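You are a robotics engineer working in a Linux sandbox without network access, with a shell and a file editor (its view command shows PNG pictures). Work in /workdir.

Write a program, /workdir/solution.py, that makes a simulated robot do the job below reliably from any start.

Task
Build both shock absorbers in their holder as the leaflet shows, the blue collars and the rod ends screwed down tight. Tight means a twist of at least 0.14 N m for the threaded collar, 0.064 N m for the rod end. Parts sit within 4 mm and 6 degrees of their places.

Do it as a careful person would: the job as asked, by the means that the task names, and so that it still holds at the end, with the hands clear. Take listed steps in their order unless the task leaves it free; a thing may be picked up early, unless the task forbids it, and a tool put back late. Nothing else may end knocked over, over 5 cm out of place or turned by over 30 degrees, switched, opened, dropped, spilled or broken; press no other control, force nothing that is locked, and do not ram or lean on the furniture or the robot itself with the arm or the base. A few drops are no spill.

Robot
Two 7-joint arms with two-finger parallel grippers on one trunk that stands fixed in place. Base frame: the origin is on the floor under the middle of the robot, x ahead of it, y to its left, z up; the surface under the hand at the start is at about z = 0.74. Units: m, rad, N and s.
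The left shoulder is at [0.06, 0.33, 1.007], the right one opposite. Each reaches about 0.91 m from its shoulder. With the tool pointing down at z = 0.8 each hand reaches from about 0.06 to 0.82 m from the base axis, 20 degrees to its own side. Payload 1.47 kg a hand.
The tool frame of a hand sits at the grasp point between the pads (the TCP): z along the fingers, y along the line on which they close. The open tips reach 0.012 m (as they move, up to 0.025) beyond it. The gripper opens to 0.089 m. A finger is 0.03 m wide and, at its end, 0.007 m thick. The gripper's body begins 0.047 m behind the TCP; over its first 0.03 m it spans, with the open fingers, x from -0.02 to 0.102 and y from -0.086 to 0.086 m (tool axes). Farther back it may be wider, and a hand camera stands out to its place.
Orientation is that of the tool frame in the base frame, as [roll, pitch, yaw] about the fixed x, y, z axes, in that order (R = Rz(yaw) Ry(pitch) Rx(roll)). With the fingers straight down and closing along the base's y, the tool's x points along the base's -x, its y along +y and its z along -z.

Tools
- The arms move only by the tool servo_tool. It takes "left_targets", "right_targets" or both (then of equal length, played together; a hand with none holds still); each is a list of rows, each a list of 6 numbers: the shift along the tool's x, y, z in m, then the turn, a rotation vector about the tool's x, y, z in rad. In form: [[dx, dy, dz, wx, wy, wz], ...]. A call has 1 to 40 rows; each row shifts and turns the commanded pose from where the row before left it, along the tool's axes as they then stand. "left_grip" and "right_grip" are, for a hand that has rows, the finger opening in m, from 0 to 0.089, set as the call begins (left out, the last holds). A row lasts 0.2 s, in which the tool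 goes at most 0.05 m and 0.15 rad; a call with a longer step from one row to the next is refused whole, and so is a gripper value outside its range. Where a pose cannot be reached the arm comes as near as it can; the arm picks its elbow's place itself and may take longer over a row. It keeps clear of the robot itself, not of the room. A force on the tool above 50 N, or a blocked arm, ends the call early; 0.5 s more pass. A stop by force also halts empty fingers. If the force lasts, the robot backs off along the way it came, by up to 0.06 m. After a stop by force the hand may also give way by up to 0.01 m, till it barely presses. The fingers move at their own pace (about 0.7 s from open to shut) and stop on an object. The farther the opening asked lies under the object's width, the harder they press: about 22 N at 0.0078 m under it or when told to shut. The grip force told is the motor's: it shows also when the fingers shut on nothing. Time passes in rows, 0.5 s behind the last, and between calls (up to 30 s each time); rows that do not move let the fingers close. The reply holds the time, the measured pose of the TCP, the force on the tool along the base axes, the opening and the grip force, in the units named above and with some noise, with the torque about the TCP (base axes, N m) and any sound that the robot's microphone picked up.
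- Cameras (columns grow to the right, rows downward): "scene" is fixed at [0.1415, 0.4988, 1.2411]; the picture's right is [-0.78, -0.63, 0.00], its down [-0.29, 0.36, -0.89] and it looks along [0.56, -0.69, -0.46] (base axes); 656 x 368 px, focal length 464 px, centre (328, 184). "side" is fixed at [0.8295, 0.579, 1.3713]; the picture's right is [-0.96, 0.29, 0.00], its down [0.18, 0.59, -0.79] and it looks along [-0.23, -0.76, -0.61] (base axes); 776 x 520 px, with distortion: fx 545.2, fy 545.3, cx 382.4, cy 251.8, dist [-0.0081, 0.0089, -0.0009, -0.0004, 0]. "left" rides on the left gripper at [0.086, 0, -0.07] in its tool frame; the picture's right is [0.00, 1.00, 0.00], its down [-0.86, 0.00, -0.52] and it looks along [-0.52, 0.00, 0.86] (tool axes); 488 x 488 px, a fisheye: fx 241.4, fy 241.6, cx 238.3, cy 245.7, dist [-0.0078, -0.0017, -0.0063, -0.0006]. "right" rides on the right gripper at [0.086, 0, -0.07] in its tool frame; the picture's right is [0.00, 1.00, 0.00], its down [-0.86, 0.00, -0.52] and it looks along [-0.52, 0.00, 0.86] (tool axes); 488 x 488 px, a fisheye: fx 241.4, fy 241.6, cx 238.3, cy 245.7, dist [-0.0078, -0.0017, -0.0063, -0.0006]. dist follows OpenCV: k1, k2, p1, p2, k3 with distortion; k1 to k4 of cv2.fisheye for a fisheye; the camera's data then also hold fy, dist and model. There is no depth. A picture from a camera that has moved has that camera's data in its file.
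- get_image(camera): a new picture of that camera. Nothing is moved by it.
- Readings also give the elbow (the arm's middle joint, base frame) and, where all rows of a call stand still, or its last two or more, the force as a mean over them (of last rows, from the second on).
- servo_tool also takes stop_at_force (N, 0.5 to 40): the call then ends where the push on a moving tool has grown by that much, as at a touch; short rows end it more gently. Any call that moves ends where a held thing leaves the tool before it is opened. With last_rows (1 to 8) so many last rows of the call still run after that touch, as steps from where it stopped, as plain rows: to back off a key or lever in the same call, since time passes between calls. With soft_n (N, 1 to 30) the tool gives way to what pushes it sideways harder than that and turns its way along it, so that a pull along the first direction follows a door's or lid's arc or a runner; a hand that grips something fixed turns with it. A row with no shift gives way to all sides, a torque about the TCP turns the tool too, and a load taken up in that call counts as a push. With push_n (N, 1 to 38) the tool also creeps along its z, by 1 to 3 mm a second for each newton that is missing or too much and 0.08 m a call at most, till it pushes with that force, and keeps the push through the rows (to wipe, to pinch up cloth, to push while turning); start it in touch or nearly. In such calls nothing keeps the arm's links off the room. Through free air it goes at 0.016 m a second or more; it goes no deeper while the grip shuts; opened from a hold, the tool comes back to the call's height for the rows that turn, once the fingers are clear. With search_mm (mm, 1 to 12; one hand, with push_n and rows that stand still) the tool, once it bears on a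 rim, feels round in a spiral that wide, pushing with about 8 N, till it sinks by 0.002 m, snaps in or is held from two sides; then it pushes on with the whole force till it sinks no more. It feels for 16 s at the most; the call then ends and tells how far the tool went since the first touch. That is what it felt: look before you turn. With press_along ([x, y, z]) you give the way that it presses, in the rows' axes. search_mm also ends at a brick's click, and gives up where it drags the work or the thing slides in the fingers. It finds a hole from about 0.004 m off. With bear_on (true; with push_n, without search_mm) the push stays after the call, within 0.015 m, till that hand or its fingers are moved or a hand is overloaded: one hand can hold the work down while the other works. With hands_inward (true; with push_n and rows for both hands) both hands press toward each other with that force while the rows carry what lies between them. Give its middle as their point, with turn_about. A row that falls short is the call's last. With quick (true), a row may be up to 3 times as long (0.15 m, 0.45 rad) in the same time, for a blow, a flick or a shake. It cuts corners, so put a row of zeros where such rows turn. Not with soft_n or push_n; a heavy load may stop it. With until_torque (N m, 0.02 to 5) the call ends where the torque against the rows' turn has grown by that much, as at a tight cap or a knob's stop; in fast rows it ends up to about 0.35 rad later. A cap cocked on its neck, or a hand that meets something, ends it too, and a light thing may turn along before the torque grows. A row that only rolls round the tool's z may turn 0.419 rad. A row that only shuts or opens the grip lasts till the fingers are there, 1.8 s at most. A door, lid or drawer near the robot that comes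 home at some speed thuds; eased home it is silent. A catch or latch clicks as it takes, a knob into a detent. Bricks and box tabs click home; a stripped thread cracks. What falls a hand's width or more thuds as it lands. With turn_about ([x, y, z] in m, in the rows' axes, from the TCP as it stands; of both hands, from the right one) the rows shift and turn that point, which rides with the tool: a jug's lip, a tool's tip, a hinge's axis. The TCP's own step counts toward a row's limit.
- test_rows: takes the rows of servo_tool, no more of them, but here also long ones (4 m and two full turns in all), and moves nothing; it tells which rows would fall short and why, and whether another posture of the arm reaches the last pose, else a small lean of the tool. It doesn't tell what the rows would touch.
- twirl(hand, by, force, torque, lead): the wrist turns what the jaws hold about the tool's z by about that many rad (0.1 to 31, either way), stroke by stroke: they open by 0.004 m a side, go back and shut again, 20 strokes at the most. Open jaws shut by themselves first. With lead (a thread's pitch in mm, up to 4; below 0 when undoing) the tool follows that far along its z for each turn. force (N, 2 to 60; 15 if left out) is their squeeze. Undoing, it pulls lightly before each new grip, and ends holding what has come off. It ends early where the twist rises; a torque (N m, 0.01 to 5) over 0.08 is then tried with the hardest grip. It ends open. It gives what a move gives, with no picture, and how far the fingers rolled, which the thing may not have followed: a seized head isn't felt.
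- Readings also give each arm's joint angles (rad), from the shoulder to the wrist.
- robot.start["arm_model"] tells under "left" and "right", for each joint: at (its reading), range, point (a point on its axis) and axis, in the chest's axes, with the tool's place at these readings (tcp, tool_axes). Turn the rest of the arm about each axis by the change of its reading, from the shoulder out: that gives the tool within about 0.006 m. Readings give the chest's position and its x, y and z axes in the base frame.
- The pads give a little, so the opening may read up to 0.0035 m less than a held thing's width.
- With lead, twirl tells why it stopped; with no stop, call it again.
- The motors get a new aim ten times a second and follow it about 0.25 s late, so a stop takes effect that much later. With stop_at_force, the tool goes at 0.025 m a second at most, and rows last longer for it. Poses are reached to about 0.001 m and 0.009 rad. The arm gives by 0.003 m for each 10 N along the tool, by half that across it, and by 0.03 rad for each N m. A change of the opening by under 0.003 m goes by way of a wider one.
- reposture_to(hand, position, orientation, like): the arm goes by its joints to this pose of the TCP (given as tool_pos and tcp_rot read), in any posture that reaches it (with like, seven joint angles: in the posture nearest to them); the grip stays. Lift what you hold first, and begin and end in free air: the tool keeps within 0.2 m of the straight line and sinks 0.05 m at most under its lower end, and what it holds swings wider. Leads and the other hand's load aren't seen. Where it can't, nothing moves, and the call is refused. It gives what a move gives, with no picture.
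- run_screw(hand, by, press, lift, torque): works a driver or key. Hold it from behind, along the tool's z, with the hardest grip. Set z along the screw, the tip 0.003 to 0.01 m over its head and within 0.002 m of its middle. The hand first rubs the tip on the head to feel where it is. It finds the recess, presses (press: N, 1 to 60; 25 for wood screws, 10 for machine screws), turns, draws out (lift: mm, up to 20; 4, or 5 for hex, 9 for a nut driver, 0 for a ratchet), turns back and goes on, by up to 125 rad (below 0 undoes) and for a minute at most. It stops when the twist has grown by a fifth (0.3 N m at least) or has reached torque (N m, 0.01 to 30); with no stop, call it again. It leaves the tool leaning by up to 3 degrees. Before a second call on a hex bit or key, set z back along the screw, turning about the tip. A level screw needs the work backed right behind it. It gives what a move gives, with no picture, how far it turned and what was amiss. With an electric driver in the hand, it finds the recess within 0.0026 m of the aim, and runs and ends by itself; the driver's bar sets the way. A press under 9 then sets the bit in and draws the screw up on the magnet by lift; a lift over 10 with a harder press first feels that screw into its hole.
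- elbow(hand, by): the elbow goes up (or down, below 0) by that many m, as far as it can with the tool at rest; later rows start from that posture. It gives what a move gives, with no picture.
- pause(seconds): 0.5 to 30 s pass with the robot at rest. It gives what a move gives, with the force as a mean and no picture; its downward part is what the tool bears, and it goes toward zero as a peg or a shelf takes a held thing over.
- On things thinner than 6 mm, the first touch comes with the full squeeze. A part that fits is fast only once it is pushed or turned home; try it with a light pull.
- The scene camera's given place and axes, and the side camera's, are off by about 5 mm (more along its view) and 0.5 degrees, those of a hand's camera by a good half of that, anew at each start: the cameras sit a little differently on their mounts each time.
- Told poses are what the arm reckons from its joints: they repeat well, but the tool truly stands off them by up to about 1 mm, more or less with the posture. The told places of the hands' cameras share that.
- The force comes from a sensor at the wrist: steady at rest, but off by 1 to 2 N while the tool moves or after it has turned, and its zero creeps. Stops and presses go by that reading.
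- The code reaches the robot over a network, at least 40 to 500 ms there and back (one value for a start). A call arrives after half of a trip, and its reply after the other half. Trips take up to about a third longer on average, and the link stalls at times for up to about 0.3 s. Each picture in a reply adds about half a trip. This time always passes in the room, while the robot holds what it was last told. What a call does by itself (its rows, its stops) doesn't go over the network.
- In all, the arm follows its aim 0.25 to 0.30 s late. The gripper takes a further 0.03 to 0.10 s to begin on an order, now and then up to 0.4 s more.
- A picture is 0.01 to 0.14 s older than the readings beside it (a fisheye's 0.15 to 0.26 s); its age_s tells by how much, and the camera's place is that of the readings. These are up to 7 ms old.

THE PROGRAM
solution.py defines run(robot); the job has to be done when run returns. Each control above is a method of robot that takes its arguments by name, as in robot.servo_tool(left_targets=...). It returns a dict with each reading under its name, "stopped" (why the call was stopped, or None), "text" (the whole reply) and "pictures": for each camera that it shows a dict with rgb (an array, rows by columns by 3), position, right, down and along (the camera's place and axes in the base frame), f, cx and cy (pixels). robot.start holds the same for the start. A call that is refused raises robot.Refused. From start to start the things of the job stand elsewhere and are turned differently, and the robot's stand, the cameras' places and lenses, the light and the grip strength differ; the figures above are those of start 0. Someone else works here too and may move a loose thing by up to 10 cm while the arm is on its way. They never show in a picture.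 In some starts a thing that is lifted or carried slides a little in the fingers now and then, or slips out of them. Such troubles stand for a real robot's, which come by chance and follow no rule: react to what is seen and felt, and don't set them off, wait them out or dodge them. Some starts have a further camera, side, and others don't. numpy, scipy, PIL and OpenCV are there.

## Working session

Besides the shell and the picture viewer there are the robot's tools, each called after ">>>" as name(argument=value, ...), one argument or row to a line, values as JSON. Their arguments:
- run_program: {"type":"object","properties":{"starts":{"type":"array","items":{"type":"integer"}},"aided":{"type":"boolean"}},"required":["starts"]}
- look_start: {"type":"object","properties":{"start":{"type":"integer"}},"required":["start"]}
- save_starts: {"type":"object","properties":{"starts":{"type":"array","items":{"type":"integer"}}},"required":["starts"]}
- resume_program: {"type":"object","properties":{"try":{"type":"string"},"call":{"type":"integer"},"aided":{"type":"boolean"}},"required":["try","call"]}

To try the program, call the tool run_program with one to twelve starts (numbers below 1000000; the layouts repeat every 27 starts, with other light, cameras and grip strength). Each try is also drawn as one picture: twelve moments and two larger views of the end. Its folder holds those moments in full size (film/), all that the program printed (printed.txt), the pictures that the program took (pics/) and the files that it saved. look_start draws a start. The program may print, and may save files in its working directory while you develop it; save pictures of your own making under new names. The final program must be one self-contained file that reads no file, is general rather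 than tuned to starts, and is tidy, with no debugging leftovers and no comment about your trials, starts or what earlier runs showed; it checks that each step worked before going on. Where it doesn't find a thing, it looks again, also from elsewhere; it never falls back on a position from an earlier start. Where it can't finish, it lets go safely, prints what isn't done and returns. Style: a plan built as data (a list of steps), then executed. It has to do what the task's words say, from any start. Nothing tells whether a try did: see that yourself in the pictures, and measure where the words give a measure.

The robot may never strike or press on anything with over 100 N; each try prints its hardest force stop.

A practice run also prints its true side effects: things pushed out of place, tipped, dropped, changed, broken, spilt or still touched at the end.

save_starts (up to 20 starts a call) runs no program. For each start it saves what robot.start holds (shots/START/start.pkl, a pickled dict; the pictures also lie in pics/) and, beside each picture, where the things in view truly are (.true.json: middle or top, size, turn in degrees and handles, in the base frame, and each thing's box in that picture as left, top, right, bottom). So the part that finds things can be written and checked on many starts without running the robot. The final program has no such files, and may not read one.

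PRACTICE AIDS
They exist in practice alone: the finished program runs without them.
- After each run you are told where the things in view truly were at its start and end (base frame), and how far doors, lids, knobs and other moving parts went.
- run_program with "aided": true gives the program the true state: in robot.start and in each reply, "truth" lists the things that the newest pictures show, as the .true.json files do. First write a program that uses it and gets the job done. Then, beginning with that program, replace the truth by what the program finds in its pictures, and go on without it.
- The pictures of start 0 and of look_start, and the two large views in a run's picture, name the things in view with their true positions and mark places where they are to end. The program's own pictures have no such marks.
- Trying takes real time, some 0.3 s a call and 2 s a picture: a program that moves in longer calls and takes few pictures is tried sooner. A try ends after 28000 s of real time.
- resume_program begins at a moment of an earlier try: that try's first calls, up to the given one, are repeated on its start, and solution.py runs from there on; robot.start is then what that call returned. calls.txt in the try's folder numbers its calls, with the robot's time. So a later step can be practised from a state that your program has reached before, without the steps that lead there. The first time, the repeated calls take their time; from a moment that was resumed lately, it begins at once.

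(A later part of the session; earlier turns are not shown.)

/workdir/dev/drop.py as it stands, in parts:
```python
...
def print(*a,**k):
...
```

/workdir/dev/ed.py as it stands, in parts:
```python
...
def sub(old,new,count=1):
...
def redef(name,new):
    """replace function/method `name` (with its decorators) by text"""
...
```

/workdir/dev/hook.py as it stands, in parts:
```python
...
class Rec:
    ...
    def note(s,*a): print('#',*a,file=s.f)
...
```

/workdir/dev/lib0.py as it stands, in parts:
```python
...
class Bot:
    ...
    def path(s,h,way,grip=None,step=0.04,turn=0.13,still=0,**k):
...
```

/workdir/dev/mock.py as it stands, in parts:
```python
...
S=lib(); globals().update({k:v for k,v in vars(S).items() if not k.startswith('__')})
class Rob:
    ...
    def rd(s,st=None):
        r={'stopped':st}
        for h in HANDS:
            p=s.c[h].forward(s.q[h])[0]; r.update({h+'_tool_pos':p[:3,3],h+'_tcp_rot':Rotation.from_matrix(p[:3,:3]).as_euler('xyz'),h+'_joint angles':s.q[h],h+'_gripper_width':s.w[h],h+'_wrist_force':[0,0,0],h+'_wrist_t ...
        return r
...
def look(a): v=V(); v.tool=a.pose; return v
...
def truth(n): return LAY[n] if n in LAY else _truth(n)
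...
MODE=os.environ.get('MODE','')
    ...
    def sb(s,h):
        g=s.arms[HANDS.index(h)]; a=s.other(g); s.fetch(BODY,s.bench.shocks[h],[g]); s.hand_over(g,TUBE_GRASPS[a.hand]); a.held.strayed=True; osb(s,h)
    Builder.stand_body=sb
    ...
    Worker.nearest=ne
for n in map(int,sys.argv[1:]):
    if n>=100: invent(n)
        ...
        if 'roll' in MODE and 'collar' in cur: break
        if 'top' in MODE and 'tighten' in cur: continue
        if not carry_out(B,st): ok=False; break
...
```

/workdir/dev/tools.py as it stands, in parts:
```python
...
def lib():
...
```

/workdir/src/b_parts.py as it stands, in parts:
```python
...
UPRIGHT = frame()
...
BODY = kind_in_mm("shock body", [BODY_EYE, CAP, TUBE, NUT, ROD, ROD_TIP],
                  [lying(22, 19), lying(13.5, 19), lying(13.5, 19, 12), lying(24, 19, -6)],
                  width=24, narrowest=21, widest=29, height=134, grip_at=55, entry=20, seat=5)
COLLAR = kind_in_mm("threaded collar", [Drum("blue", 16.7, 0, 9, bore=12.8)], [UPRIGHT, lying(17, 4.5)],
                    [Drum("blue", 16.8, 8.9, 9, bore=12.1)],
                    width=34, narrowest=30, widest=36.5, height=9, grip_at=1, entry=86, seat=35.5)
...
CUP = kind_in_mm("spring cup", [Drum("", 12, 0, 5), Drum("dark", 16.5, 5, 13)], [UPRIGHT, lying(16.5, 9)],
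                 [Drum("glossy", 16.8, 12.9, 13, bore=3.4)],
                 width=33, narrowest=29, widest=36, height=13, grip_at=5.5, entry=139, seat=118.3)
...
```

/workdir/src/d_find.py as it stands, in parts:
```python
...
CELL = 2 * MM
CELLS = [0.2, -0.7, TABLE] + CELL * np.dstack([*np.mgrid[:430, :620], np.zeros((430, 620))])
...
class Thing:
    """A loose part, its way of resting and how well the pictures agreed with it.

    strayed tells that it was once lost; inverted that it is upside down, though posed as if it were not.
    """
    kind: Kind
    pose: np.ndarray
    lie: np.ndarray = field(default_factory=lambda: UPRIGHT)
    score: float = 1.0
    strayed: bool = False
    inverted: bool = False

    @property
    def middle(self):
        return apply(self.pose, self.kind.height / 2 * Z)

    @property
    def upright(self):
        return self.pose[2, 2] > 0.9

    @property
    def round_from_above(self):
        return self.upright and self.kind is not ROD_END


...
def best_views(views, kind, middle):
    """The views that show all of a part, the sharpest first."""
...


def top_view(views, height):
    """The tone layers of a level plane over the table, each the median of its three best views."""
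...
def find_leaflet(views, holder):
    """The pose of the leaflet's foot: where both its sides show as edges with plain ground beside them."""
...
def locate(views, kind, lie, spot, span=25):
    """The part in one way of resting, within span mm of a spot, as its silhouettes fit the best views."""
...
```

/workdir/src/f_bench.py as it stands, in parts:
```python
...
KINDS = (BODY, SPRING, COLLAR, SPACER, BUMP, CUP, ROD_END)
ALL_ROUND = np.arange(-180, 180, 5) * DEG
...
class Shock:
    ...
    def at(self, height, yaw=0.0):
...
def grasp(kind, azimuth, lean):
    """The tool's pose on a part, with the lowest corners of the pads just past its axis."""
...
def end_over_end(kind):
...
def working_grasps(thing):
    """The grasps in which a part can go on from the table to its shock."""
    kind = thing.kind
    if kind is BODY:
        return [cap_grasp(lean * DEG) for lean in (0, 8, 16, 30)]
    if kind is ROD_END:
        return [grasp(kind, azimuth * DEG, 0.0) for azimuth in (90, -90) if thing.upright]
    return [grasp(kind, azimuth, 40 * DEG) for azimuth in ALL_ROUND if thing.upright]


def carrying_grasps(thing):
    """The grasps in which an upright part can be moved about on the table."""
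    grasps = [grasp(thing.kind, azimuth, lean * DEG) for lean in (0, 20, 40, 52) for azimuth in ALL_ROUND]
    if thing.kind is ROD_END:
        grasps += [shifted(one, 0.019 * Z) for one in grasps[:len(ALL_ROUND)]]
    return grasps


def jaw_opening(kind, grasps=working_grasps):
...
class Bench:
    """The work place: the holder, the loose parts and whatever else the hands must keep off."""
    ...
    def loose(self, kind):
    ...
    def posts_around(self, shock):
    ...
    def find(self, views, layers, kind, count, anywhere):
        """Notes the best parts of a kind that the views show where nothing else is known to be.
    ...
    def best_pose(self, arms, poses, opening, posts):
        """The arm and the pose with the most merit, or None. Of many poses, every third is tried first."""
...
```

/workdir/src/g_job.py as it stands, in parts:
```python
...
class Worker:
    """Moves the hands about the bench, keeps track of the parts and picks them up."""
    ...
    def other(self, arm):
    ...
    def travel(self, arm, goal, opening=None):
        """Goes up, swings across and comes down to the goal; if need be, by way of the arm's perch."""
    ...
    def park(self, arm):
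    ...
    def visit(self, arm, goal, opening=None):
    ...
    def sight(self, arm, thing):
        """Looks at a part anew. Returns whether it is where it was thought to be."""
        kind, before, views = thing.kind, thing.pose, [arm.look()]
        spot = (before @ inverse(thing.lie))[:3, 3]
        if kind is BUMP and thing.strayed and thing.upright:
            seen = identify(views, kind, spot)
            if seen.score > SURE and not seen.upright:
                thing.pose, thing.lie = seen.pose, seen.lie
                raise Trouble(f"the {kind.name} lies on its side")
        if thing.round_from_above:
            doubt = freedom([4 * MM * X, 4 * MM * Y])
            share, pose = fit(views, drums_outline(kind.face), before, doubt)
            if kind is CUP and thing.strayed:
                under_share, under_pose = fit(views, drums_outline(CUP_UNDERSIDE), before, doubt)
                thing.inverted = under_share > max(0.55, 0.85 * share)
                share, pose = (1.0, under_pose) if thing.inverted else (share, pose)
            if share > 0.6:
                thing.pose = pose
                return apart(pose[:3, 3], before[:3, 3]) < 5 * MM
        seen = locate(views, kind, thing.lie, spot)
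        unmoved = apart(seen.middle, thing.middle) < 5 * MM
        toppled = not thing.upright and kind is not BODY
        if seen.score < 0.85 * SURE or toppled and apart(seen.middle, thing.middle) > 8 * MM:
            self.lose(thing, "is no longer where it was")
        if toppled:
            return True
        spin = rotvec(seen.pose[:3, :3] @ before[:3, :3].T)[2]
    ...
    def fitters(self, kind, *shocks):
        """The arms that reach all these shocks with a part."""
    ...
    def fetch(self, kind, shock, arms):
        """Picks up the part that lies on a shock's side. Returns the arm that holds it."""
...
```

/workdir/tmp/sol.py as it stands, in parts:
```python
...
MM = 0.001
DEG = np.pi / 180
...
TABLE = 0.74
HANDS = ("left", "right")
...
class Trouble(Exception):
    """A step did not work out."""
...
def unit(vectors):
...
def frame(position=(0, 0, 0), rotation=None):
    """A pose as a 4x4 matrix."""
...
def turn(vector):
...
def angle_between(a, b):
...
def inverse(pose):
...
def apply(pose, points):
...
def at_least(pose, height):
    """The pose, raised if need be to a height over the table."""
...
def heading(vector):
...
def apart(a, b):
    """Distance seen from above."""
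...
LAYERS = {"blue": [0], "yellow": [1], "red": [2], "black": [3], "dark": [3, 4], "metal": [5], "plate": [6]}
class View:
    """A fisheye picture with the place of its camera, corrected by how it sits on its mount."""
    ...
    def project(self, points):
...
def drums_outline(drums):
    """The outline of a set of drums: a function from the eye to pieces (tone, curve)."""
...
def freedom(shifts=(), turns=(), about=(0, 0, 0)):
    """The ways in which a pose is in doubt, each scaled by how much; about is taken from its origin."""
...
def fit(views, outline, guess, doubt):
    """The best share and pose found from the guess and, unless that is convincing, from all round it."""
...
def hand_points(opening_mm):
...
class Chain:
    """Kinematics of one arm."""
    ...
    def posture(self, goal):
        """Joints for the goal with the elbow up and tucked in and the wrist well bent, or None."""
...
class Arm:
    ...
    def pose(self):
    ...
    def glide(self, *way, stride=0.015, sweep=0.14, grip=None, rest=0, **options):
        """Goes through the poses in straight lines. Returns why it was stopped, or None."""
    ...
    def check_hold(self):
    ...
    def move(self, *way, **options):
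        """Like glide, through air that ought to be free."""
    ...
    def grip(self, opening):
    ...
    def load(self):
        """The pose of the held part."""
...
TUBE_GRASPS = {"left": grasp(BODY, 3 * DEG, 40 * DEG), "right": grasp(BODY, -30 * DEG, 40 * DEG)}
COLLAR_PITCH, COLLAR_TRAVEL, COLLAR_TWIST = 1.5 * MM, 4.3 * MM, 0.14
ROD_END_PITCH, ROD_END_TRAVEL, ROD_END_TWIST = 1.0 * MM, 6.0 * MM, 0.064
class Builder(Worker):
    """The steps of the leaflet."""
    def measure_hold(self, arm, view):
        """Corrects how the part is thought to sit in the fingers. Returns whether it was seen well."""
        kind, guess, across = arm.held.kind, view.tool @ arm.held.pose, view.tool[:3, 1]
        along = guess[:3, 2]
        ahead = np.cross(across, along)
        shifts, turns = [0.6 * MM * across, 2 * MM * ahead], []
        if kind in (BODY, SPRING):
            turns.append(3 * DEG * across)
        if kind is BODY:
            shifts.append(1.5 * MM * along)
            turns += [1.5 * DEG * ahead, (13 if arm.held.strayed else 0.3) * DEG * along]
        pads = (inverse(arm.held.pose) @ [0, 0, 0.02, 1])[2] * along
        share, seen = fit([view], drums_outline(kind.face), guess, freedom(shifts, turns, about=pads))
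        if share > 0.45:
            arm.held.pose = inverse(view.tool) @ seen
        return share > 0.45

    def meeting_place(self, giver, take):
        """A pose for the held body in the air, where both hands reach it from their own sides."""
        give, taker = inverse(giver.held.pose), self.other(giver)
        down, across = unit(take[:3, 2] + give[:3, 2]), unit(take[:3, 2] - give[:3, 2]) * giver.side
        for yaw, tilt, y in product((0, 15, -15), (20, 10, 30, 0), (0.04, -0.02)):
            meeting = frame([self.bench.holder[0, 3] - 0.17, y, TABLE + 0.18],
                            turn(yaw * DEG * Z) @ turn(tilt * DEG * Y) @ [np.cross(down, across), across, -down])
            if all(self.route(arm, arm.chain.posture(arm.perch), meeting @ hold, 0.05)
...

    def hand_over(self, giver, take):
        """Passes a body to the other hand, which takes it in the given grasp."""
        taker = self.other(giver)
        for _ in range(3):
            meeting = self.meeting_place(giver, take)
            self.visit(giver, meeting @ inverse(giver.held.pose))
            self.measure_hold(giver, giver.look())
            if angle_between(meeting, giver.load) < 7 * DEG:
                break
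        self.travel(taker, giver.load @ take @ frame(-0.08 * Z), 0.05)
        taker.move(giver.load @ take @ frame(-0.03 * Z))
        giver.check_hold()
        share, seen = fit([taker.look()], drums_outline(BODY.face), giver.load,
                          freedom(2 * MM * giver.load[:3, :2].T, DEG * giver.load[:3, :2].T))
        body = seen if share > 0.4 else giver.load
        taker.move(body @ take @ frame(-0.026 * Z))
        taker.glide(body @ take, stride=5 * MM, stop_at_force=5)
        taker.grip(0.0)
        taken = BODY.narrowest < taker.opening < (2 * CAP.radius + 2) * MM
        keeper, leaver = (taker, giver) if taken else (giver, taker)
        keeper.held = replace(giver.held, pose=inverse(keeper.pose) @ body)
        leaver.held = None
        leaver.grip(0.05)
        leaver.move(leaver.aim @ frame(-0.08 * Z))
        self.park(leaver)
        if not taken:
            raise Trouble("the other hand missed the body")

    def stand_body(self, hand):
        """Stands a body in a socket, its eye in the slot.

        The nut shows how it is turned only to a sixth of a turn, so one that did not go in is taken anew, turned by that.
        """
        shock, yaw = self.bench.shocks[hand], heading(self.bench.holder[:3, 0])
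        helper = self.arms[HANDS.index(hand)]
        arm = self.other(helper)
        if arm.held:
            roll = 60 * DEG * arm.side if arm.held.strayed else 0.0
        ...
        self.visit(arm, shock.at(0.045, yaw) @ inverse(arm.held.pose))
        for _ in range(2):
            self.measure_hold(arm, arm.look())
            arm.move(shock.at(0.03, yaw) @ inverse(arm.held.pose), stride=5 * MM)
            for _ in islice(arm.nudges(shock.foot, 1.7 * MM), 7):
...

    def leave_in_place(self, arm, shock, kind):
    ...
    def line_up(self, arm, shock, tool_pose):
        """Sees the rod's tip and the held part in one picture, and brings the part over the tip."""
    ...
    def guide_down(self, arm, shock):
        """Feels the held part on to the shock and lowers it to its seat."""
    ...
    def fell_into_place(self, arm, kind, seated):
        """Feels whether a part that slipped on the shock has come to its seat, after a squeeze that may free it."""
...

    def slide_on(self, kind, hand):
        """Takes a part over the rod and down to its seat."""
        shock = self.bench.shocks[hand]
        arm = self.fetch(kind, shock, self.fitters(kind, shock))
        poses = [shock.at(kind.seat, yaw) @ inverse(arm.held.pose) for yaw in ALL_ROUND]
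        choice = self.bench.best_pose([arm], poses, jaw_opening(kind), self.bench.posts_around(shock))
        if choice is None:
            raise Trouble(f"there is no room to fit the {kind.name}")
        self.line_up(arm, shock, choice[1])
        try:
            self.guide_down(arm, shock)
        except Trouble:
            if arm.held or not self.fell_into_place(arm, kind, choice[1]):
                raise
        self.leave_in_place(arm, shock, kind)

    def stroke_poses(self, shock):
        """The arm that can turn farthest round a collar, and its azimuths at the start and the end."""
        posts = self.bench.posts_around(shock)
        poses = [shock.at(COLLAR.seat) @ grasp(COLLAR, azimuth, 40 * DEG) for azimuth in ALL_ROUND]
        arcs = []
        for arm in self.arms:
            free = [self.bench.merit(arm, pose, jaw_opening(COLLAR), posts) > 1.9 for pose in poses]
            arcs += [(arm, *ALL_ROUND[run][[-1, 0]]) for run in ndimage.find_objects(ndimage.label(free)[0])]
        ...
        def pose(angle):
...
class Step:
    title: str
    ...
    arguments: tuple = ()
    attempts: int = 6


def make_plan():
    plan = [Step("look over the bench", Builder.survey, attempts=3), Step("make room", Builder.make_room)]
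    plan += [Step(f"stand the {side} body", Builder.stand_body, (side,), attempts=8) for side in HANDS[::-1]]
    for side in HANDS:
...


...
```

```bash
cd /workdir && cat > tmp/e.py <<'EOF'
from ed import *
redef('hand_over','''
    def hand_over(self, giver, take):
        """Passes a part to the other hand, which takes it in the given grasp."""
        taker, kind = self.other(giver), giver.held.kind
        for _ in range(3):
            meeting = self.meeting_place(giver, take)
            self.visit(giver, meeting @ inverse(giver.held.pose))
            self.measure_hold(giver, giver.look())
            if angle_between(meeting, giver.load) < 7 * DEG:
                break
        self.travel(taker, giver.load @ take @ frame(-0.08 * Z), 0.05)
        taker.move(giver.load @ take @ frame(-0.03 * Z))
        giver.check_hold()
        share, seen = fit([taker.look()], drums_outline(kind.face), giver.load,
                          freedom(2 * MM * giver.load[:3, :2].T, DEG * giver.load[:3, :2].T))
        part = seen if share > 0.4 and not giver.held.inverted else giver.load
        taker.move(part @ take @ frame(-0.026 * Z))
        taker.glide(part @ take, stride=5 * MM, stop_at_force=5)
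        taker.grip(0.0)
        taken = kind.narrowest < taker.opening < kind.widest + MM
        keeper, leaver = (taker, giver) if taken else (giver, taker)
        keeper.held = replace(giver.held, pose=inverse(keeper.pose) @ part)
        leaver.held = None
        leaver.grip(0.05)
        leaver.move(leaver.aim @ frame(-0.08 * Z))
        self.park(leaver)
        if not taken:
            raise Trouble(f"the other hand missed the {kind.name}")

    def turn_over(self, giver):
        """Passes a ring that is upside down to the other hand, which holds it from the right side."""
        kind, taker = giver.held.kind, self.other(giver)
        azimuth = heading(inverse(giver.held.pose @ end_over_end(kind))[:3, 0])
        self.hand_over(giver, end_over_end(kind) @ grasp(kind, azimuth + TURN_SIGN * giver.side * 90 * DEG, 40 * DEG))
        taker.held = replace(taker.held, pose=taker.held.pose @ end_over_end(kind), inverted=False)
        raise Trouble(f"the {kind.name} was upside down")
''')
sub('A pose for the held body in the air','A pose for the held part in the air')
sub('COLLAR_PITCH, COLLAR_TRAVEL, COLLAR_TWIST =','TURN_SIGN = 1\nCOLLAR_PITCH, COLLAR_TRAVEL, COLLAR_TWIST =')
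redef('slide_on','''
    def slide_on(self, kind, hand):
        """Takes a part over the rod and down to its seat. A collar that is upside down slides past its thread."""
        shock = self.bench.shocks[hand]
        arm = self.fetch(kind, shock, self.fitters(kind, shock))
        if arm.held.inverted:
            self.turn_over(arm)
        poses = [shock.at(kind.seat, yaw) @ inverse(arm.held.pose) for yaw in ALL_ROUND]
        choice = self.bench.best_pose([arm], poses, jaw_opening(kind), self.bench.posts_around(shock))
        if choice is None:
            raise Trouble(f"there is no room to fit the {kind.name}")
        self.line_up(arm, shock, choice[1])
        try:
            self.guide_down(arm, shock)
        except Trouble:
            if arm.held or not self.fell_into_place(arm, kind, choice[1]):
                raise
        if kind is COLLAR and arm.held and arm.held.strayed and arm.load[2, 3] < TABLE + kind.seat - 2.6 * MM:
            arm.held.inverted = True
            arm.move(at_least(arm.aim, 0.2), stride=5 * MM)
            self.turn_over(arm)
        self.leave_in_place(arm, shock, kind)
''')
sub('''    kind = thing.kind
    if kind is BODY:
        return [cap_grasp''','''    kind = thing.as_gripped
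    if kind is BODY:
        return [cap_grasp''')
sub('grasps = [grasp(thing.kind, azimuth, lean * DEG) for lean in (0, 20, 40, 52)','grasps = [grasp(thing.as_gripped, azimuth, lean * DEG) for lean in (0, 20, 40, 52)')
sub('''    @property
    def round_from_above(self):''','''    @property
    def as_gripped(self):
        return replace(self.kind, grip_at=MM) if self.inverted else self.kind

    @property
    def round_from_above(self):''')
sub('''        kind, before, views = thing.kind, thing.pose, [arm.look()]''','''        kind, before, inverted, views = thing.kind, thing.pose, thing.inverted, [arm.look()]''')
sub('''                return apart(pose[:3, 3], before[:3, 3]) < 5 * MM''','''                return apart(pose[:3, 3], before[:3, 3]) < 5 * MM and thing.inverted == inverted''')
sub('attempts: int = 6','attempts: int = 8')
sub(', (side,), attempts=8) for side in HANDS[::-1]]',', (side,)) for side in HANDS[::-1]]')
EOF
./py tmp/e.py
python3 - <<'EOF'
s=open('/workdir/dev/mock.py').read()
s=s.replace("h+'_wrist_force':[0,0,0],","h+'_wrist_force':[0,0,0],h+'_finger_force':0,")
s=s.replace("for n in map(int,sys.argv[1:]):","""if 'inv' in MODE:
    S.TURN_SIGN=int(os.environ.get('TS',1))
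    on=Worker.nearest; done=set()
    def ne(s,k,sh):
        t=on(s,k,sh)
        if k in (COLLAR,CUP) and (n,cur) not in done: done.add((n,cur)); t.inverted=True
        return t
    Worker.nearest=ne
    S.print=lambda *a:'upside' in a[0] or print(*a)
for n in map(int,sys.argv[1:]):""")
s=s.replace("if 'top' in MODE and 'tighten' in cur: continue","if MODE and 'tighten' in cur: continue")
open('/workdir/dev/mock.py','w').write(s)
EOF
(MODE=inv TS=1 ./py dev/mock.py 0 1 2 3 > tmp/m1.txt 2>&1 & MODE=inv TS=-1 ./py dev/mock.py 0 1 2 3 > tmp/m2.txt 2>&1; wait); grep -v '^  ' tmp/m1.txt | head -20; echo; echo ---; grep -v '^  ' tmp/m2.txt | head -20
```

```text
0 ok 4; 1 ok 1; 2 ok 1; 3 ok 1; 

---
0 ok 4; 1 ok 1; 2 ok 1; 3 ok 1; 
```

```bash
cd /workdir && cat > tmp/t.py <<'EOF'
from tools import *
S=lib(); globals().update({k:v for k,v in vars(S).items() if not k.startswith('__')})
st=pickle.load(open('shots/0/start.pkl','rb')); C={h:Chain(st,h) for h in HANDS}
for side,h,o in ((1,'left','right'),(-1,'right','left')):
  for ts in (1,-1):
    kind=COLLAR; give=grasp(kind,0.3,40*DEG); hp=inverse(give)
    az=heading(inverse(hp@end_over_end(kind))[:3,0]); take=end_over_end(kind)@grasp(kind,az+ts*side*90*DEG,40*DEG)
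    down, across = unit(take[:3, 2] + give[:3, 2]), unit(take[:3, 2] - give[:3, 2]) * side
    for tilt in (20,0):
        m=frame([.46,.04,.92],turn(tilt*DEG*Y)@[np.cross(down, across), across, -down])
        A,B=apply(m@give,hand_points(34)),apply(m@take,hand_points(50))
        print(h,ts,tilt,(m@give)[:3,0].round(2),np.round(C[h].posture(m@give),2),np.round(C[o].posture(m@take),2),cdist(A,B).min().round(4))
EOF
./py tmp/t.py; ./st 030_start66 "stand the right body" | head -50 | cut -c1-170
```

```text
left 1 20 [-0.93  0.28 -0.24] [0.13 0.14 0.02 2.28 1.25 1.25 2.07] [0.28 0.26 0.07 2.15 1.37 1.12 0.29] 0.0192
left 1 0 [-0.79  0.28 -0.54] [0.13 0.03 0.07 2.41 1.39 1.09 1.7 ] [ 0.31  0.16  0.1   2.26  1.52  0.94 -0.08] 0.0192
left -1 20 [ 0.56  0.28 -0.78] [0.14 0.22 0.   2.2  1.25 1.26 0.23] [0.29 0.22 0.08 2.19 1.39 1.11 2.12] 0.0192
left -1 0 [ 0.79  0.28 -0.54] [ 0.13  0.1   0.06  2.33  1.37  1.1  -0.12] [0.32 0.13 0.11 2.31 1.54 0.93 1.74] 0.0192
right 1 20 [-0.93 -0.28 -0.24] [0.28 0.2  0.07 2.22 1.38 1.12 2.12] [0.15 0.21 0.02 2.22 1.26 1.25 0.24] 0.0192
right 1 0 [-0.79 -0.28 -0.54] [0.31 0.1  0.11 2.33 1.54 0.94 1.73] [ 0.14  0.09  0.07  2.35  1.39  1.08 -0.12] 0.0192
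right -1 20 [ 0.56 -0.28 -0.78] [0.27 0.27 0.07 2.14 1.36 1.13 0.28] [0.14 0.16 0.03 2.26 1.26 1.24 2.07] 0.0192
right -1 0 [ 0.79 -0.28 -0.54] [ 0.29  0.16  0.1   2.26  1.51  0.96 -0.08] [0.14 0.05 0.08 2.39 1.4  1.08 1.71] 0.0192
# sight shock body True [503.5, -182.8, 762.0] z[0.999, 0.052, 0.0] yaw0.0 err[0.4, -0.3, 0.0] true yaw-87.0 tilt90
65 r n=8 saf=4 p[513.7,-182.4,777.6] az3.0 l0.1 F[0.1,0.0,0.3] w41.2/0.1
# fit 0.76 moved [-0.5  2.2 -2.2] [ 2.2 -0.7 -0.6]
# hold shock body [460.2, 42.2, 917.9] z[0.341, 0.383, 0.858] yaw-82.2 err[0.0, -0.1, -1.6] true yaw-1.0 tilt32
# fit 0.79 moved [ 0.4 -1.3  0.5] [-1.6 -0.4  0.8]
75 l n=6 saf=5 p[486.2,83.4,985.8] az-87.6 l65.6 F[0.1,0.1,0.2] w50.0/0.1
# fit 0.84 moved [ 0.8 -0.5 -0.5] [-0.1 -0.7  0. ]
# hold shock body [631.1, -101.0, 784.7] z[-0.012, 0.002, 1.0] yaw0.1 err[-0.7, 0.2, -2.3] true yaw90.0 tilt1
86 l n=16 saf=5 p[621.4,-101.2,827.7] az3.3 l39.4 F[0.0,0.0,0.0] w23.6/27.9 STOP row 16
87 l n=8 saf=10 p[621.2,-101.6,827.5] az3.3 l39.7 F[-0.5,0.2,0.5] w23.6/28.1 STOP row 8
```

```bash
cd /workdir && cat > tmp/e.py <<'EOF'
from ed import *
sub('TURN_SIGN = 1\n','')
sub('TURN_SIGN * ','')
EOF
./py tmp/e.py; ./st 030_start66 "stand the left body" | grep -v "^# fit" | grep -v "saf=5" | head -50 | cut -c1-170
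```

```text
# sight shock body True [447.7, 79.1, 762.0] z[0.995, -0.105, 0.0] yaw0.0 err[0.4, 0.1, 0.0] true yaw-96.0 tilt90
94 l n=8 saf=4 p[457.8,78.0,778.5] az-6.0 l0.1 F[0.0,0.0,-0.2] w40.9/0.1
# DROP shock body 0.07 [447.7, 78.9, 830.3] z[0.995, -0.105, -0.002] yaw-6.0
# PRINT stand the left body: the shock body has slipped out of the left hand
# identify shock body 0.64
# identify shock body 0.31
# identify shock body 0.33
# FOUND shock body [424.3, 90.8, 753.5] z[0.983, -0.182, 0.0] yaw0.0 0.64 err[0.1, -0.4, -11.5] true yaw-99.0 tilt78
# sight shock body True [422.7, 90.1, 753.5] z[0.983, -0.182, 0.0] yaw0.0 err[-1.4, -1.1, -11.5] true yaw-99.0 tilt78
119 l n=8 saf=4 p[432.5,88.5,769.0] az-10.4 l0.1 F[0.1,-0.1,-0.4] w40.3/0.0
# hold shock body [460.7, 39.8, 920.2] z[0.642, -0.434, 0.632] yaw79.9 err[-3.3, -9.3, -4.5] true yaw-166.0 tilt46
# hold shock body [630.2, -16.6, 785.4] z[0.003, 0.001, 1.0] yaw0.5 err[-10.6, 5.4, 0.4] true yaw90.0 tilt11
141 r n=8 saf=10 p[623.5,-10.1,836.9] az-29.7 l40.4 F[-3.2,-0.4,8.8] w23.9/28.3
144 r n=8 saf=10 p[624.9,-10.5,837.2] az-29.6 l40.0 F[-0.5,-0.2,0.9] w23.9/27.9 STOP row 8
147 r n=8 saf=10 p[623.0,-9.9,836.7] az-29.9 l40.1 F[-0.6,0.2,0.2] w23.9/28.3 STOP row 8
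150 r n=8 saf=10 p[623.5,-11.7,836.5] az-29.8 l40.4 F[-0.8,0.7,0.5] w23.9/28.0 STOP row 8
153 r n=8 saf=10 p[625.0,-10.5,836.8] az-29.8 l40.3 F[-0.7,0.0,1.0] w23.6/27.5 STOP row 8
156 r n=8 saf=10 p[622.9,-11.2,836.2] az-29.7 l40.2 F[0.1,-0.4,0.2] w23.6/27.5 STOP row 8
# hold shock body [630.7, -18.4, 781.2] z[-0.003, 0.0, 1.0] yaw0.3 err[-10.5, 4.6, -0.8] true yaw84.0 tilt11
165 r n=8 saf=10 p[624.0,-10.8,836.4] az-29.6 l40.2 F[0.0,-1.5,1.3] w23.6/27.7 STOP row 8
170 r n=8 saf=10 p[623.3,-9.2,836.4] az-29.8 l40.1 F[0.0,-1.7,1.7] w23.6/28.1 STOP row 8
173 r n=8 saf=10 p[622.9,-11.8,836.6] az-29.9 l40.0 F[-0.5,-0.4,0.9] w23.6/28.2 STOP row 8
176 r n=8 saf=10 p[625.2,-10.0,836.4] az-29.9 l40.0 F[-0.2,-1.5,0.7] w23.6/28.3 STOP row 8
179 r n=8 saf=10 p[623.1,-11.0,835.8] az-29.5 l39.8 F[0.6,-0.1,0.5] w23.6/28.0 STOP row 8
# PRINT stand the left body: the body did not go into its socket
# hold shock body [460.2, 40.0, 920.5] z[-0.088, -0.436, 0.896] yaw79.5 err[5.3, -6.2, -4.5] true yaw-139.0 tilt19
# hold shock body [460.4, 39.5, 919.8] z[0.641, -0.434, 0.634] yaw79.6 err[2.3, -4.5, -7.8] true yaw-122.0 tilt42
# hold shock body [630.7, -17.8, 784.2] z[0.04, -0.005, 0.999] yaw0.5 err[-0.6, 0.9, -1.9] true yaw145.0 tilt3
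# hold shock body [631.9, -16.9, 780.8] z[0.012, -0.017, 1.0] yaw-1.9 err[-0.3, -0.0, -2.2] true yaw146.0 tilt2
# PRINT stand the left body: the body did not go into its socket
# hold shock body [460.1, 40.1, 918.7] z[-0.14, -0.405, 0.903] yaw79.3 err[0.7, -0.1, 2.2] true yaw-67.0 tilt25
# hold shock body [457.7, 38.5, 917.4] z[0.654, -0.384, 0.651] yaw83.6 err[-0.5, 0.7, 0.1] true yaw-69.0 tilt50
# hold shock body [632.2, -17.4, 783.9] z[-0.021, -0.0, 1.0] yaw8.9 err[-0.2, 0.5, -0.2] true yaw-151.0 tilt1
# hold shock body [630.4, -17.9, 781.2] z[0.001, 0.011, 1.0] yaw-0.5 err[-0.5, 0.9, -1.8] true yaw-154.0 tilt1
# PRINT stand the left body: the body did not go into its socket
# hold shock body [461.1, 38.4, 919.1] z[0.017, -0.433, 0.901] yaw77.3 err[0.2, 0.4, -1.5] true yaw-11.0 tilt25
# hold shock body [460.9, 40.2, 920.6] z[0.655, -0.387, 0.649] yaw83.5 err[-0.2, 0.3, 0.1] true yaw12.0 tilt50
# hold shock body [632.5, -18.2, 783.8] z[-0.021, 0.01, 1.0] yaw5.4 err[-0.9, 0.4, -0.2] true yaw-94.0 tilt1
# hold shock body [630.7, -18.2, 780.5] z[0.002, -0.003, 1.0] yaw-2.6 err[-1.1, 0.6, -1.5] true yaw-99.0 tilt1
363 r n=8 saf=10 p[623.1,-11.7,835.9] az-31.8 l39.9 F[0.8,-0.5,0.3] w23.6/27.8 STOP row 8
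368 r n=8 saf=10 p[622.9,-10.4,836.7] az-31.8 l40.0 F[0.2,-1.5,0.3] w23.6/28.6 STOP row 8
371 r n=8 saf=10 p[622.2,-12.1,832.8] az-31.6 l39.6 F[-1.1,1.3,5.2] w23.6/27.7
```

```bash
cd /workdir && cat > tmp/e.py <<'EOF'
from ed import *
sub('''        for _ in range(2):
            self.measure_hold(arm, arm.look())
            arm.move(shock.at(0.03, yaw) @''','''        for twist in (0, 5, -5):
            self.measure_hold(arm, arm.look())
            arm.move(shock.at(0.03, yaw + twist * DEG) @''')
sub('''            turns.append(3 * DEG * across)''','''            turns.append((7 if arm.held.strayed and kind is BODY else 3) * DEG * across)''')
EOF
./py tmp/e.py; ./mockall | cut -c1-400; cat > tmp/t.py <<'EOF'
import pickle
from tools import *
S=lib()
D=pickle.load(open('tmp/surveys.pkl','rb')); print(type(D),len(D)); k=list(D)[0]; print(k,type(D[k]),len(D[k]),[type(x) for x in D[k]])
EOF
./py tmp/t.py; grep -l surveys.pkl tmp/*.py dev/*.py
```

```text
0 ok 4; 2 ok 1; 4 ok 1; 6 ok 2; 8 ok 1; 10 ok 2; 12 ok 2; 14 ok 3; 16 ok 3; 18 ok 2; 20 ok 1; 22 ok 3; 24 ok 2; 26 ok 1; 1 ok 1; 3 ok 1; 5 ok 3; 7 ok 3; 9 ok 1; 11 ok 3; 13 ok 1; 15 ok 3; 17 ok 1; 19 ok 4; 21 ok 2; 23 ok 2; 25 ok 2; 
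<class 'dict'> 33
028_start38 <class 'tuple'> 2 [<class 'numpy.ndarray'>, <class 'list'>]
tmp/cache.py
tmp/leaf.py
tmp/sp.py
tmp/t.py
```

```bash
cd /workdir && cat tmp/cache.py tmp/sp.py; cat dev/tools.py | head -60
```

```text
from tools import *
import os
S=lib(); D={}
for run in sorted(os.listdir('runs'))[::-1]:
    if not '025'<=run[:3]: continue
    try: V,arms=load(S,run); V,arms,h=survey(S,run)
    except Exception as e: continue
    C=calls(run); D[run]=(h,[(C[v.n][2]['pictures'][v.hand],arms[v.hand].lens,arms[v.hand].mount,arms[v.hand].balance,0.0) for v in V[1:15]])
pickle.dump(D,open('tmp/surveys.pkl','wb')); print(len(D))
from tools import *
import sys; sys.path.insert(0,'tmp')
from stats_layout import truth
S=lib(); globals().update({k:v for k,v in vars(S).items() if not k.startswith('__')})
D=pickle.load(open('tmp/surveys.pkl','rb'))
if 'v2' not in D:
    for run,(h,A) in D.items():
        for i,a in enumerate(A):
            p=a[0]; cam=frame(p['position'],np.stack([p[k] for k in('right','down','along')],1)); A[i]=(p,cam@inverse(a[1]),*a[2:])
    for n in (43,45,46,47,49,50,51,54):
        run=f'029_start{n}'; V=list(pics(S,run,range(36)).values())[1:15]; D[run]=(calib(S,run)['bench'].holder,[v.args for v in V])
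    D['v2']=1; pickle.dump(D,open('tmp/surveys.pkl','wb'))
del D['v2']
for run,(h,A) in D.items():
    V=[View(*a) for a in A]; b=Bench(h,h@frame(0.16*X)); L=top_view(V,0.01); T=[t for t in truth(int(run[9:])%27) if t['name']==SPACER.name]
    for k in KINDS[:3]: b.find(V,L,k,2,False)
    zone=(b.y>WALL_Y)&(abs(b.x)<0.35)&~footprint(b.posts(),3*MM)&b.off_leaflet(0.01); o=[]
    for s in likely_spots(L['metal']*zone,SPACER,6):
        t=locate(V,SPACER,UPRIGHT,b.ground(s)); ok=min(apart(t.middle,x['centre']) for x in T)<0.004
        if t.score>0.25 and (t.score<0.6 or not ok): o.append(('T' if ok else 'f')+f'{t.score:.2f}'+str([round(fit(v,drums_outline(SPACER.face),t.pose,freedom([2*MM*X,2*MM*Y]))[0]*100) for v in best_views(V,SPACER,t.middle)[:3]]))
    print(run[9:],*o,end='; ')
import sys,pickle,glob,importlib.util
sys.path.insert(0,'/workdir/dev')
from cam import sheet
import numpy as np,cv2
def lib():
    import types
    m=types.ModuleType('sol'); sys.modules['sol']=m
    src=''.join(open(f).read() for f in sorted(glob.glob('/workdir/src/*.py')))
    open('/workdir/tmp/sol.py','w').write(src)
    exec(compile(src,'/workdir/tmp/sol.py','exec'),m.__dict__); return m
def calls(run):
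    out=[]; f=open(glob.glob(f'/workdir/runs/{run}*/calls.pkl')[0] if '_' not in run else f'/workdir/runs/{run}/calls.pkl','rb')
    while True:
        try: out.append(pickle.load(f))
        except Exception: return out
def fmt(pose): return str((pose[:3,3]*1000).round(1).tolist())+' z'+str(pose[:3,2].round(3).tolist())+f' yaw{np.degrees(np.arctan2(pose[1,0],pose[0,0])):.1f}'
def overlay(S,view,outline,pose,size=400,gain=1.3,pad=12,reach=1.5,text=''):
    pts,n,e,w=S.find_edges(view,outline,pose,reach); uv=view.project(pts)
    if len(uv)==0: uv=view.project(pose[None,:3,3]); e=uv; w=[0]; pad=40
    c=(uv.min(0)+uv.max(0))/2; k=size/((uv.max(0)-uv.min(0)).max()+2*pad)
    M=np.array([[k,0,size/2-k*c[0]],[0,k,size/2-k*c[1]]])
    im=cv2.warpAffine(np.uint8(255*np.clip(view.rgb/255,0,1)**(1/gain)),M,(size,size),flags=cv2.INTER_CUBIC)
    for a,b,ww in zip(uv,e,w):
        cv2.circle(im,np.int32((M@[*a,1]).round()),1,(0,255,0) if ww>0.25 and np.linalg.norm(a-b)<1 else (255,0,255),-1)
    cv2.putText(im,text,(2,12),0,0.45,(255,255,0))
    return im
class FakeArm:
    def __init__(s,S,st,h):
        s.hand=h; s.mount=np.zeros(6); s.balance=150/np.percentile(st["pictures"][h]["rgb"],85,axis=(0,1))

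def load(S,run,cal=14):
    """views (with .hand .truth .n), arms, holder"""
    C=calls(run); st=C[0][2]; arms={h:FakeArm(S,st,h) for h in S.HANDS}; rd=dict(st); V=[]
    for i,(n,k,r) in enumerate(C):
        if n=='get_image' and k['camera'] in arms:
            h=k['camera']; a=arms[h]; v=S.View(r['pictures'][h],toolpose(S,rd,h),a.mount,a.balance,rd[h+'_gripper_width']); v.hand=h; v.truth=r.get('truth',[]); v.n=i; V.append(v)
        rd.update(r)
    return V,arms
def survey(S,run,n=15):
    V,arms=load(S,run); W=V[:n]; h=S.calibrate({a:[v for v in W if v.hand==k] for k,a in arms.items()},S.find_holder(V[0]))
    for v in V[n:]: v.remount(arms[v.hand].mount); v.rebalance(arms[v.hand].balance)
    return V,arms,h
def numbers(run): return [0]+[int(l.split()[0]) for l in open(f'/workdir/runs/{run}/calls.log') if l[0].isdigit() and 'REFUSED' not in l]
def calib(S,run):
    """(arms dict with mount/balance/lens, bench) from the first state after the survey"""
    import re
    fs=sorted(glob.glob(f'/workdir/runs/{run}/state*.pkl'),key=lambda f:int(re.findall(r'\d+',f)[-1])); return state(S,fs[min(1,len(fs)-1)])
def state(S,f):
    ids={**{k.name:k for k in S.KINDS},**{f'{k.name}{i}':l for k in S.KINDS for i,l in enumerate(k.lies)}}
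    class U(pickle.Unpickler):
        def persistent_load(s,k): return None if k=='link' else getattr(S,k[6:]) if k.startswith('class:') else ids[k]
    return U(open(f,'rb')).load()[1]
def pics(S,run,want=None):
    """calibrated views by logged call number"""
    C=calls(run); N=numbers(run); arms={a.hand:a for a in calib(S,run)['arms']}; rd={}; V={}
    for n,(name,k,r) in zip(N,C):
        if name=='get_image' and (want is None or n in want):
            h=k['camera']; a=arms[h]; v=V[n]=S.View(r['pictures'][h],toolpose(S,rd,h),a.mount,a.balance,rd[h+'_gripper_width']); v.hand=h; v.truth=r.get('truth',[]); v.n=n; v.w=rd[h+'_gripper_width']; v.args=(r['pictures'][h],v.tool,a.mount,a.balance,v.w)
        rd.update(r)
    return V
```

```bash
cd /workdir && cat > tmp/sv.py <<'EOF'
from tools import *
import sys; sys.path.insert(0,'tmp')
from stats_layout import truth
S=lib(); globals().update({k:v for k,v in vars(S).items() if not k.startswith('__')})
D=pickle.load(open('tmp/surveys.pkl','rb')); del D['v2']
R={k.name:([],[]) for k in KINDS}; ol=S.locate
for run,(h,A) in D.items():
    V=[View(*a) for a in A]; b=Bench(h,find_leaflet(V,h)); L=top_view(V,0.01); n=int(run[9:])
    for k in KINDS:
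        T=[t['centre'] for t in truth(n%27) if t['name']==k.name]; C=[]
        S.locate=lambda *a:(C.append(ol(*a)),C[-1])[1]
        b.find(V,L,k,2,False)
        for c in T: R[k.name][0].append((round(max([t.score for t in C if apart(t.middle,c)<0.005],default=0),2),n))
        R[k.name][1].append((round(max([t.score for t in C if min(apart(t.middle,c) for c in T)>0.02],default=0),2),n))
        if sum(min(apart(t.middle,c) for c in T)<0.005 for t in b.loose(k))<2: print('MISS',run,k.name,[t.middle.round(3) for t in b.loose(k)],T)
for k,(t,f) in R.items(): print(k,'true',*[f'{a}/{b}' for a,b in sorted(t)[:4]],'false',*[f'{a}/{b}' for a,b in sorted(f)[-4:]])
EOF
(./py tmp/sv.py > tmp/sv.txt 2>&1 &) ; MODE=top ./py dev/mock.py 0 1 2 3 4 5 | cut -c1-200;  MODE=roll ./py dev/mock.py 0 1 2 | cut -c1-200
cat >> dev/drop.py <<'EOF'
PDROP=0.0 if _N%4==2 else 0.45
_so=Builder.slide_on; _inv=set()
def _slide(s,kind,hand):
    if _N%4==2 and kind in (COLLAR,CUP) and kind not in _inv and (hand=='left')==(_N%8==2):
        _inv.add(kind); shock=s.bench.shocks[hand]; arm=s.fetch(kind,shock,s.fitters(kind,shock)); arm.held.inverted=arm.held.strayed=True
        if kind is CUP: arm.held.pose=arm.held.pose@frame(4*MM*Z)
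        REC.note('DROP inverted on purpose',kind.name); s.turn_over(arm)
    return _so(s,kind,hand)
Builder.slide_on=_slide
EOF
./mk dev/full.py dev/drop.py; sleep 200; cat tmp/sv.txt
```

```text
0 ok 10; start the right rod end: there is no room to grip the rod end
start the right rod end: there is no room to grip the rod end
   [ 0.682 -0.124  0.746] left 163 [(-5, -5, 85, 1), (-6, -6, 87, 1), (-9, -9, 86, 1), (-11, -11, 88, 1)]
   [ 0.682 -0.124  0.746] right 163 [(-14, -14, 90, 1), (-14, -14, 87, 1), (-14, -14, 84, 1), (-14, -14, 84, 1)]
1 FAIL (0.63, -0.06) 0 4
2 ok 12; 3 ok 6; 4 ok 11; 5 ok 9; 
0 ok 3; 1 ok 0; 2 ok 1; 
MISS 027_start35 coil spring [array([ 0.446, -0.026,  0.778]), array([ 0.519, -0.496,  0.778])] [[0.446, -0.025, 0.777], [0.521, -0.505, 0.777]]
MISS 026_start19 coil spring [array([ 0.72 , -0.145,  0.778]), array([ 0.458, -0.304,  0.778])] [[0.72, -0.145, 0.777], [0.458, -0.311, 0.777]]
MISS 029_start46 coil spring [array([ 0.719, -0.143,  0.778])] [[0.72, -0.145, 0.777], [0.458, -0.311, 0.777]]
shock body true 0.7099999785423279/49 0.7300000190734863/29 0.7300000190734863/50 0.7400000095367432/14 false 0.3799999952316284/49 0.38999998569488525/14 0.4000000059604645/54 0.41999998688697815/46
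coil spring true 0/19 0/35 0/46 0.6100000143051147/17 false 0.18000000715255737/54 0.20000000298023224/17 0.20000000298023224/47 0.33000001311302185/50
threaded collar true 0.5/32 0.5400000214576721/5 0.5899999737739563/45 0.6200000047683716/14 false 0.3400000035762787/14 0.3400000035762787/22 0.3499999940395355/46 0.3499999940395355/54
preload spacer true 0.44999998807907104/45 0.6299999952316284/45 0.6700000166893005/10 0.6800000071525574/9 false 0.3400000035762787/45 0.3499999940395355/5 0.3499999940395355/21 0.3499999940395355/35
bump stop true 0.6200000047683716/46 0.6800000071525574/30 0.6899999976158142/12 0.699999988079071/17 false 0/49 0/50 0/51 0/54
spring cup true 0.7099999785423279/30 0.7200000286102295/31 0.7300000190734863/3 0.7300000190734863/31 false 0.5/29 0.5099999904632568/33 0.5199999809265137/3 0.5400000214576721/30
rod end true 0.6700000166893005/38 0.6800000071525574/33 0.6800000071525574/38 0.6800000071525574/38 false 0.5299999713897705/49 0.550000011920929/14 0.5600000023841858/32 0.5799999833106995/5
```

```bash
cd /workdir && cat > tmp/sv2.py <<'EOF'
from tools import *
import sys; sys.path.insert(0,'tmp')
from stats_layout import truth
S=lib(); globals().update({k:v for k,v in vars(S).items() if not k.startswith('__')})
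D=pickle.load(open('tmp/surveys.pkl','rb')); del D['v2']
rows=[]
for arg in sys.argv[1:]:
    n,kn,i=arg.split(':'); run=[r for r in D if r[9:]==n][0]; h,A=D[run]; V=[View(*a) for a in A]; k=globals()[kn]
    c=np.array([t['centre'] for t in truth(int(n)%27) if t['name']==k.name][int(i)]); row=[]
    t=locate(V,k,UPRIGHT,np.r_[c[:2],TABLE]); print(arg,round(float(t.score),2),((t.middle-c)/MM).round(),[round(float(locate([v],k,UPRIGHT,np.r_[c[:2],TABLE]).score),2) for v in best_views(V,k,c)[:4]])
    for v in (best_views(V,k,c)*4)[:4]:
        u=v.project(c); M=np.array([[1.3,0,65-1.3*u[0]],[0,1.3,65-1.3*u[1]]])
        row+=[cv2.warpAffine(np.uint8(np.clip(v.rgb,0,255)),M,(130,130)),np.dstack([cv2.warpAffine(np.uint8(255*v.layers[...,LAYERS[k.tone][0]]),M,(130,130))]*3)]
    L=top_view(V,0.01)[k.tone]; i,j=np.int32((c-CELLS[0,0])[:2]/CELL); row.append(np.dstack([cv2.resize(np.uint8(255*L[i-32:i+33,j-32:j+33]),(130,130))]*3))
    rows.append(np.hstack(row))
cv2.imwrite('tmp/a.png',np.vstack(rows)[...,::-1])
EOF
./py tmp/sv2.py 46:SPRING:1 35:SPRING:1 19:SPRING:1 32:COLLAR:0 32:COLLAR:1
```

```text
46:SPRING:1 0.0 [0. 0. 0.] []
35:SPRING:1 0.68 [-2.  9.  0.] [0.65, 0.66, 0.8]
19:SPRING:1 0.86 [0. 7. 0.] [0.86]
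32:COLLAR:0 0.75 [ 1. -0.  0.] [0.46, 0.78, 0.77, 0.74]
32:COLLAR:1 0.5 [2. 1. 0.] [0.72, 0.53, 0.0, 0.36]Traceback (most recent call last):
  File "/workdir/tmp/sv2.py", line 16, in <module>
    cv2.imwrite('tmp/a.png',np.vstack(rows)[...,::-1])
                            ~~~~~~~~~^^^^^^
    return _nx.concatenate(arrs, 0, dtype=dtype, casting=casting)
           ~~~~~~~~~~~~~~~^^^^^^^^^^^^^^^^^^^^^^^^^^^^^^^^^^^^^^^
ValueError: all the input array dimensions except for the concatenation axis must match exactly, but along dimension 1, the array at index 0 has size 130 and the array at index 1 has size 1170
```

View /workdir/tmp/a.png

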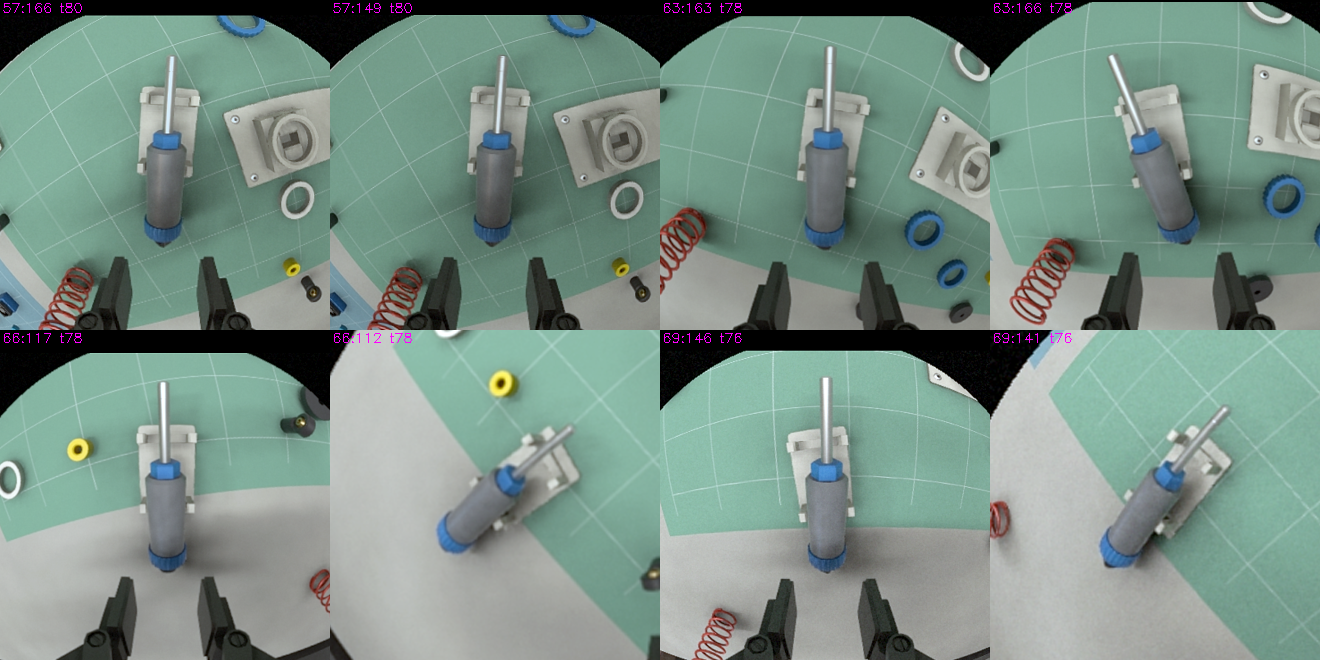

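```bash
cd /workdir && sed -i 's/for v in (best_views(V,k,c)\*4)\[:4\]:/for v in (sorted((v for v in V if v.sees(np.array([c,[*c[:2],TABLE]])).any()),key=lambda v:-sharpness(v,c))*4)[:4]:/' tmp/sv2.py && ./py tmp/sv2.py 46:SPRING:1 35:SPRING:1 19:SPRING:1 32:COLLAR:1 5:COLLAR:0 5:COLLAR:1; grep -n "spring" runs/029_start46/calls.log | head -5 | cut -c1-150
```

```text
46:SPRING:1 0.0 [0. 0. 0.] []
35:SPRING:1 0.68 [-2.  9.  0.] [0.65, 0.66, 0.8]
19:SPRING:1 0.86 [0. 7. 0.] [0.86]
32:COLLAR:1 0.5 [2. 1. 0.] [0.72, 0.53, 0.0, 0.36]
5:COLLAR:0 0.77 [-0. -0.  0.] [0.77, 0.79, 0.78, 0.79]
5:COLLAR:1 0.54 [1. 1. 0.] [0.69, 0.57, 0.0, 0.38]
42:# coil spring [458.5, -296.2, 740.0] z[0.0, 0.0, 1.0] yaw0.0 0.82
43:# coil spring [718.8, -143.6, 740.0] z[0.0, 0.0, 1.0] yaw0.0 0.7
50:# spring cup [755.0, -233.9, 740.0] z[0.0, 0.0, 1.0] yaw0.0 0.79
51:# spring cup [489.9, 258.9, 740.0] z[0.0, 0.0, 1.0] yaw0.0 0.74
60:# sight coil spring True [719.7, -144.8, 740.0] z[0.0, 0.0, 1.0] yaw0.0 err[-1.3, 0.2, 0.5] true yaw-83.0 tilt0
```

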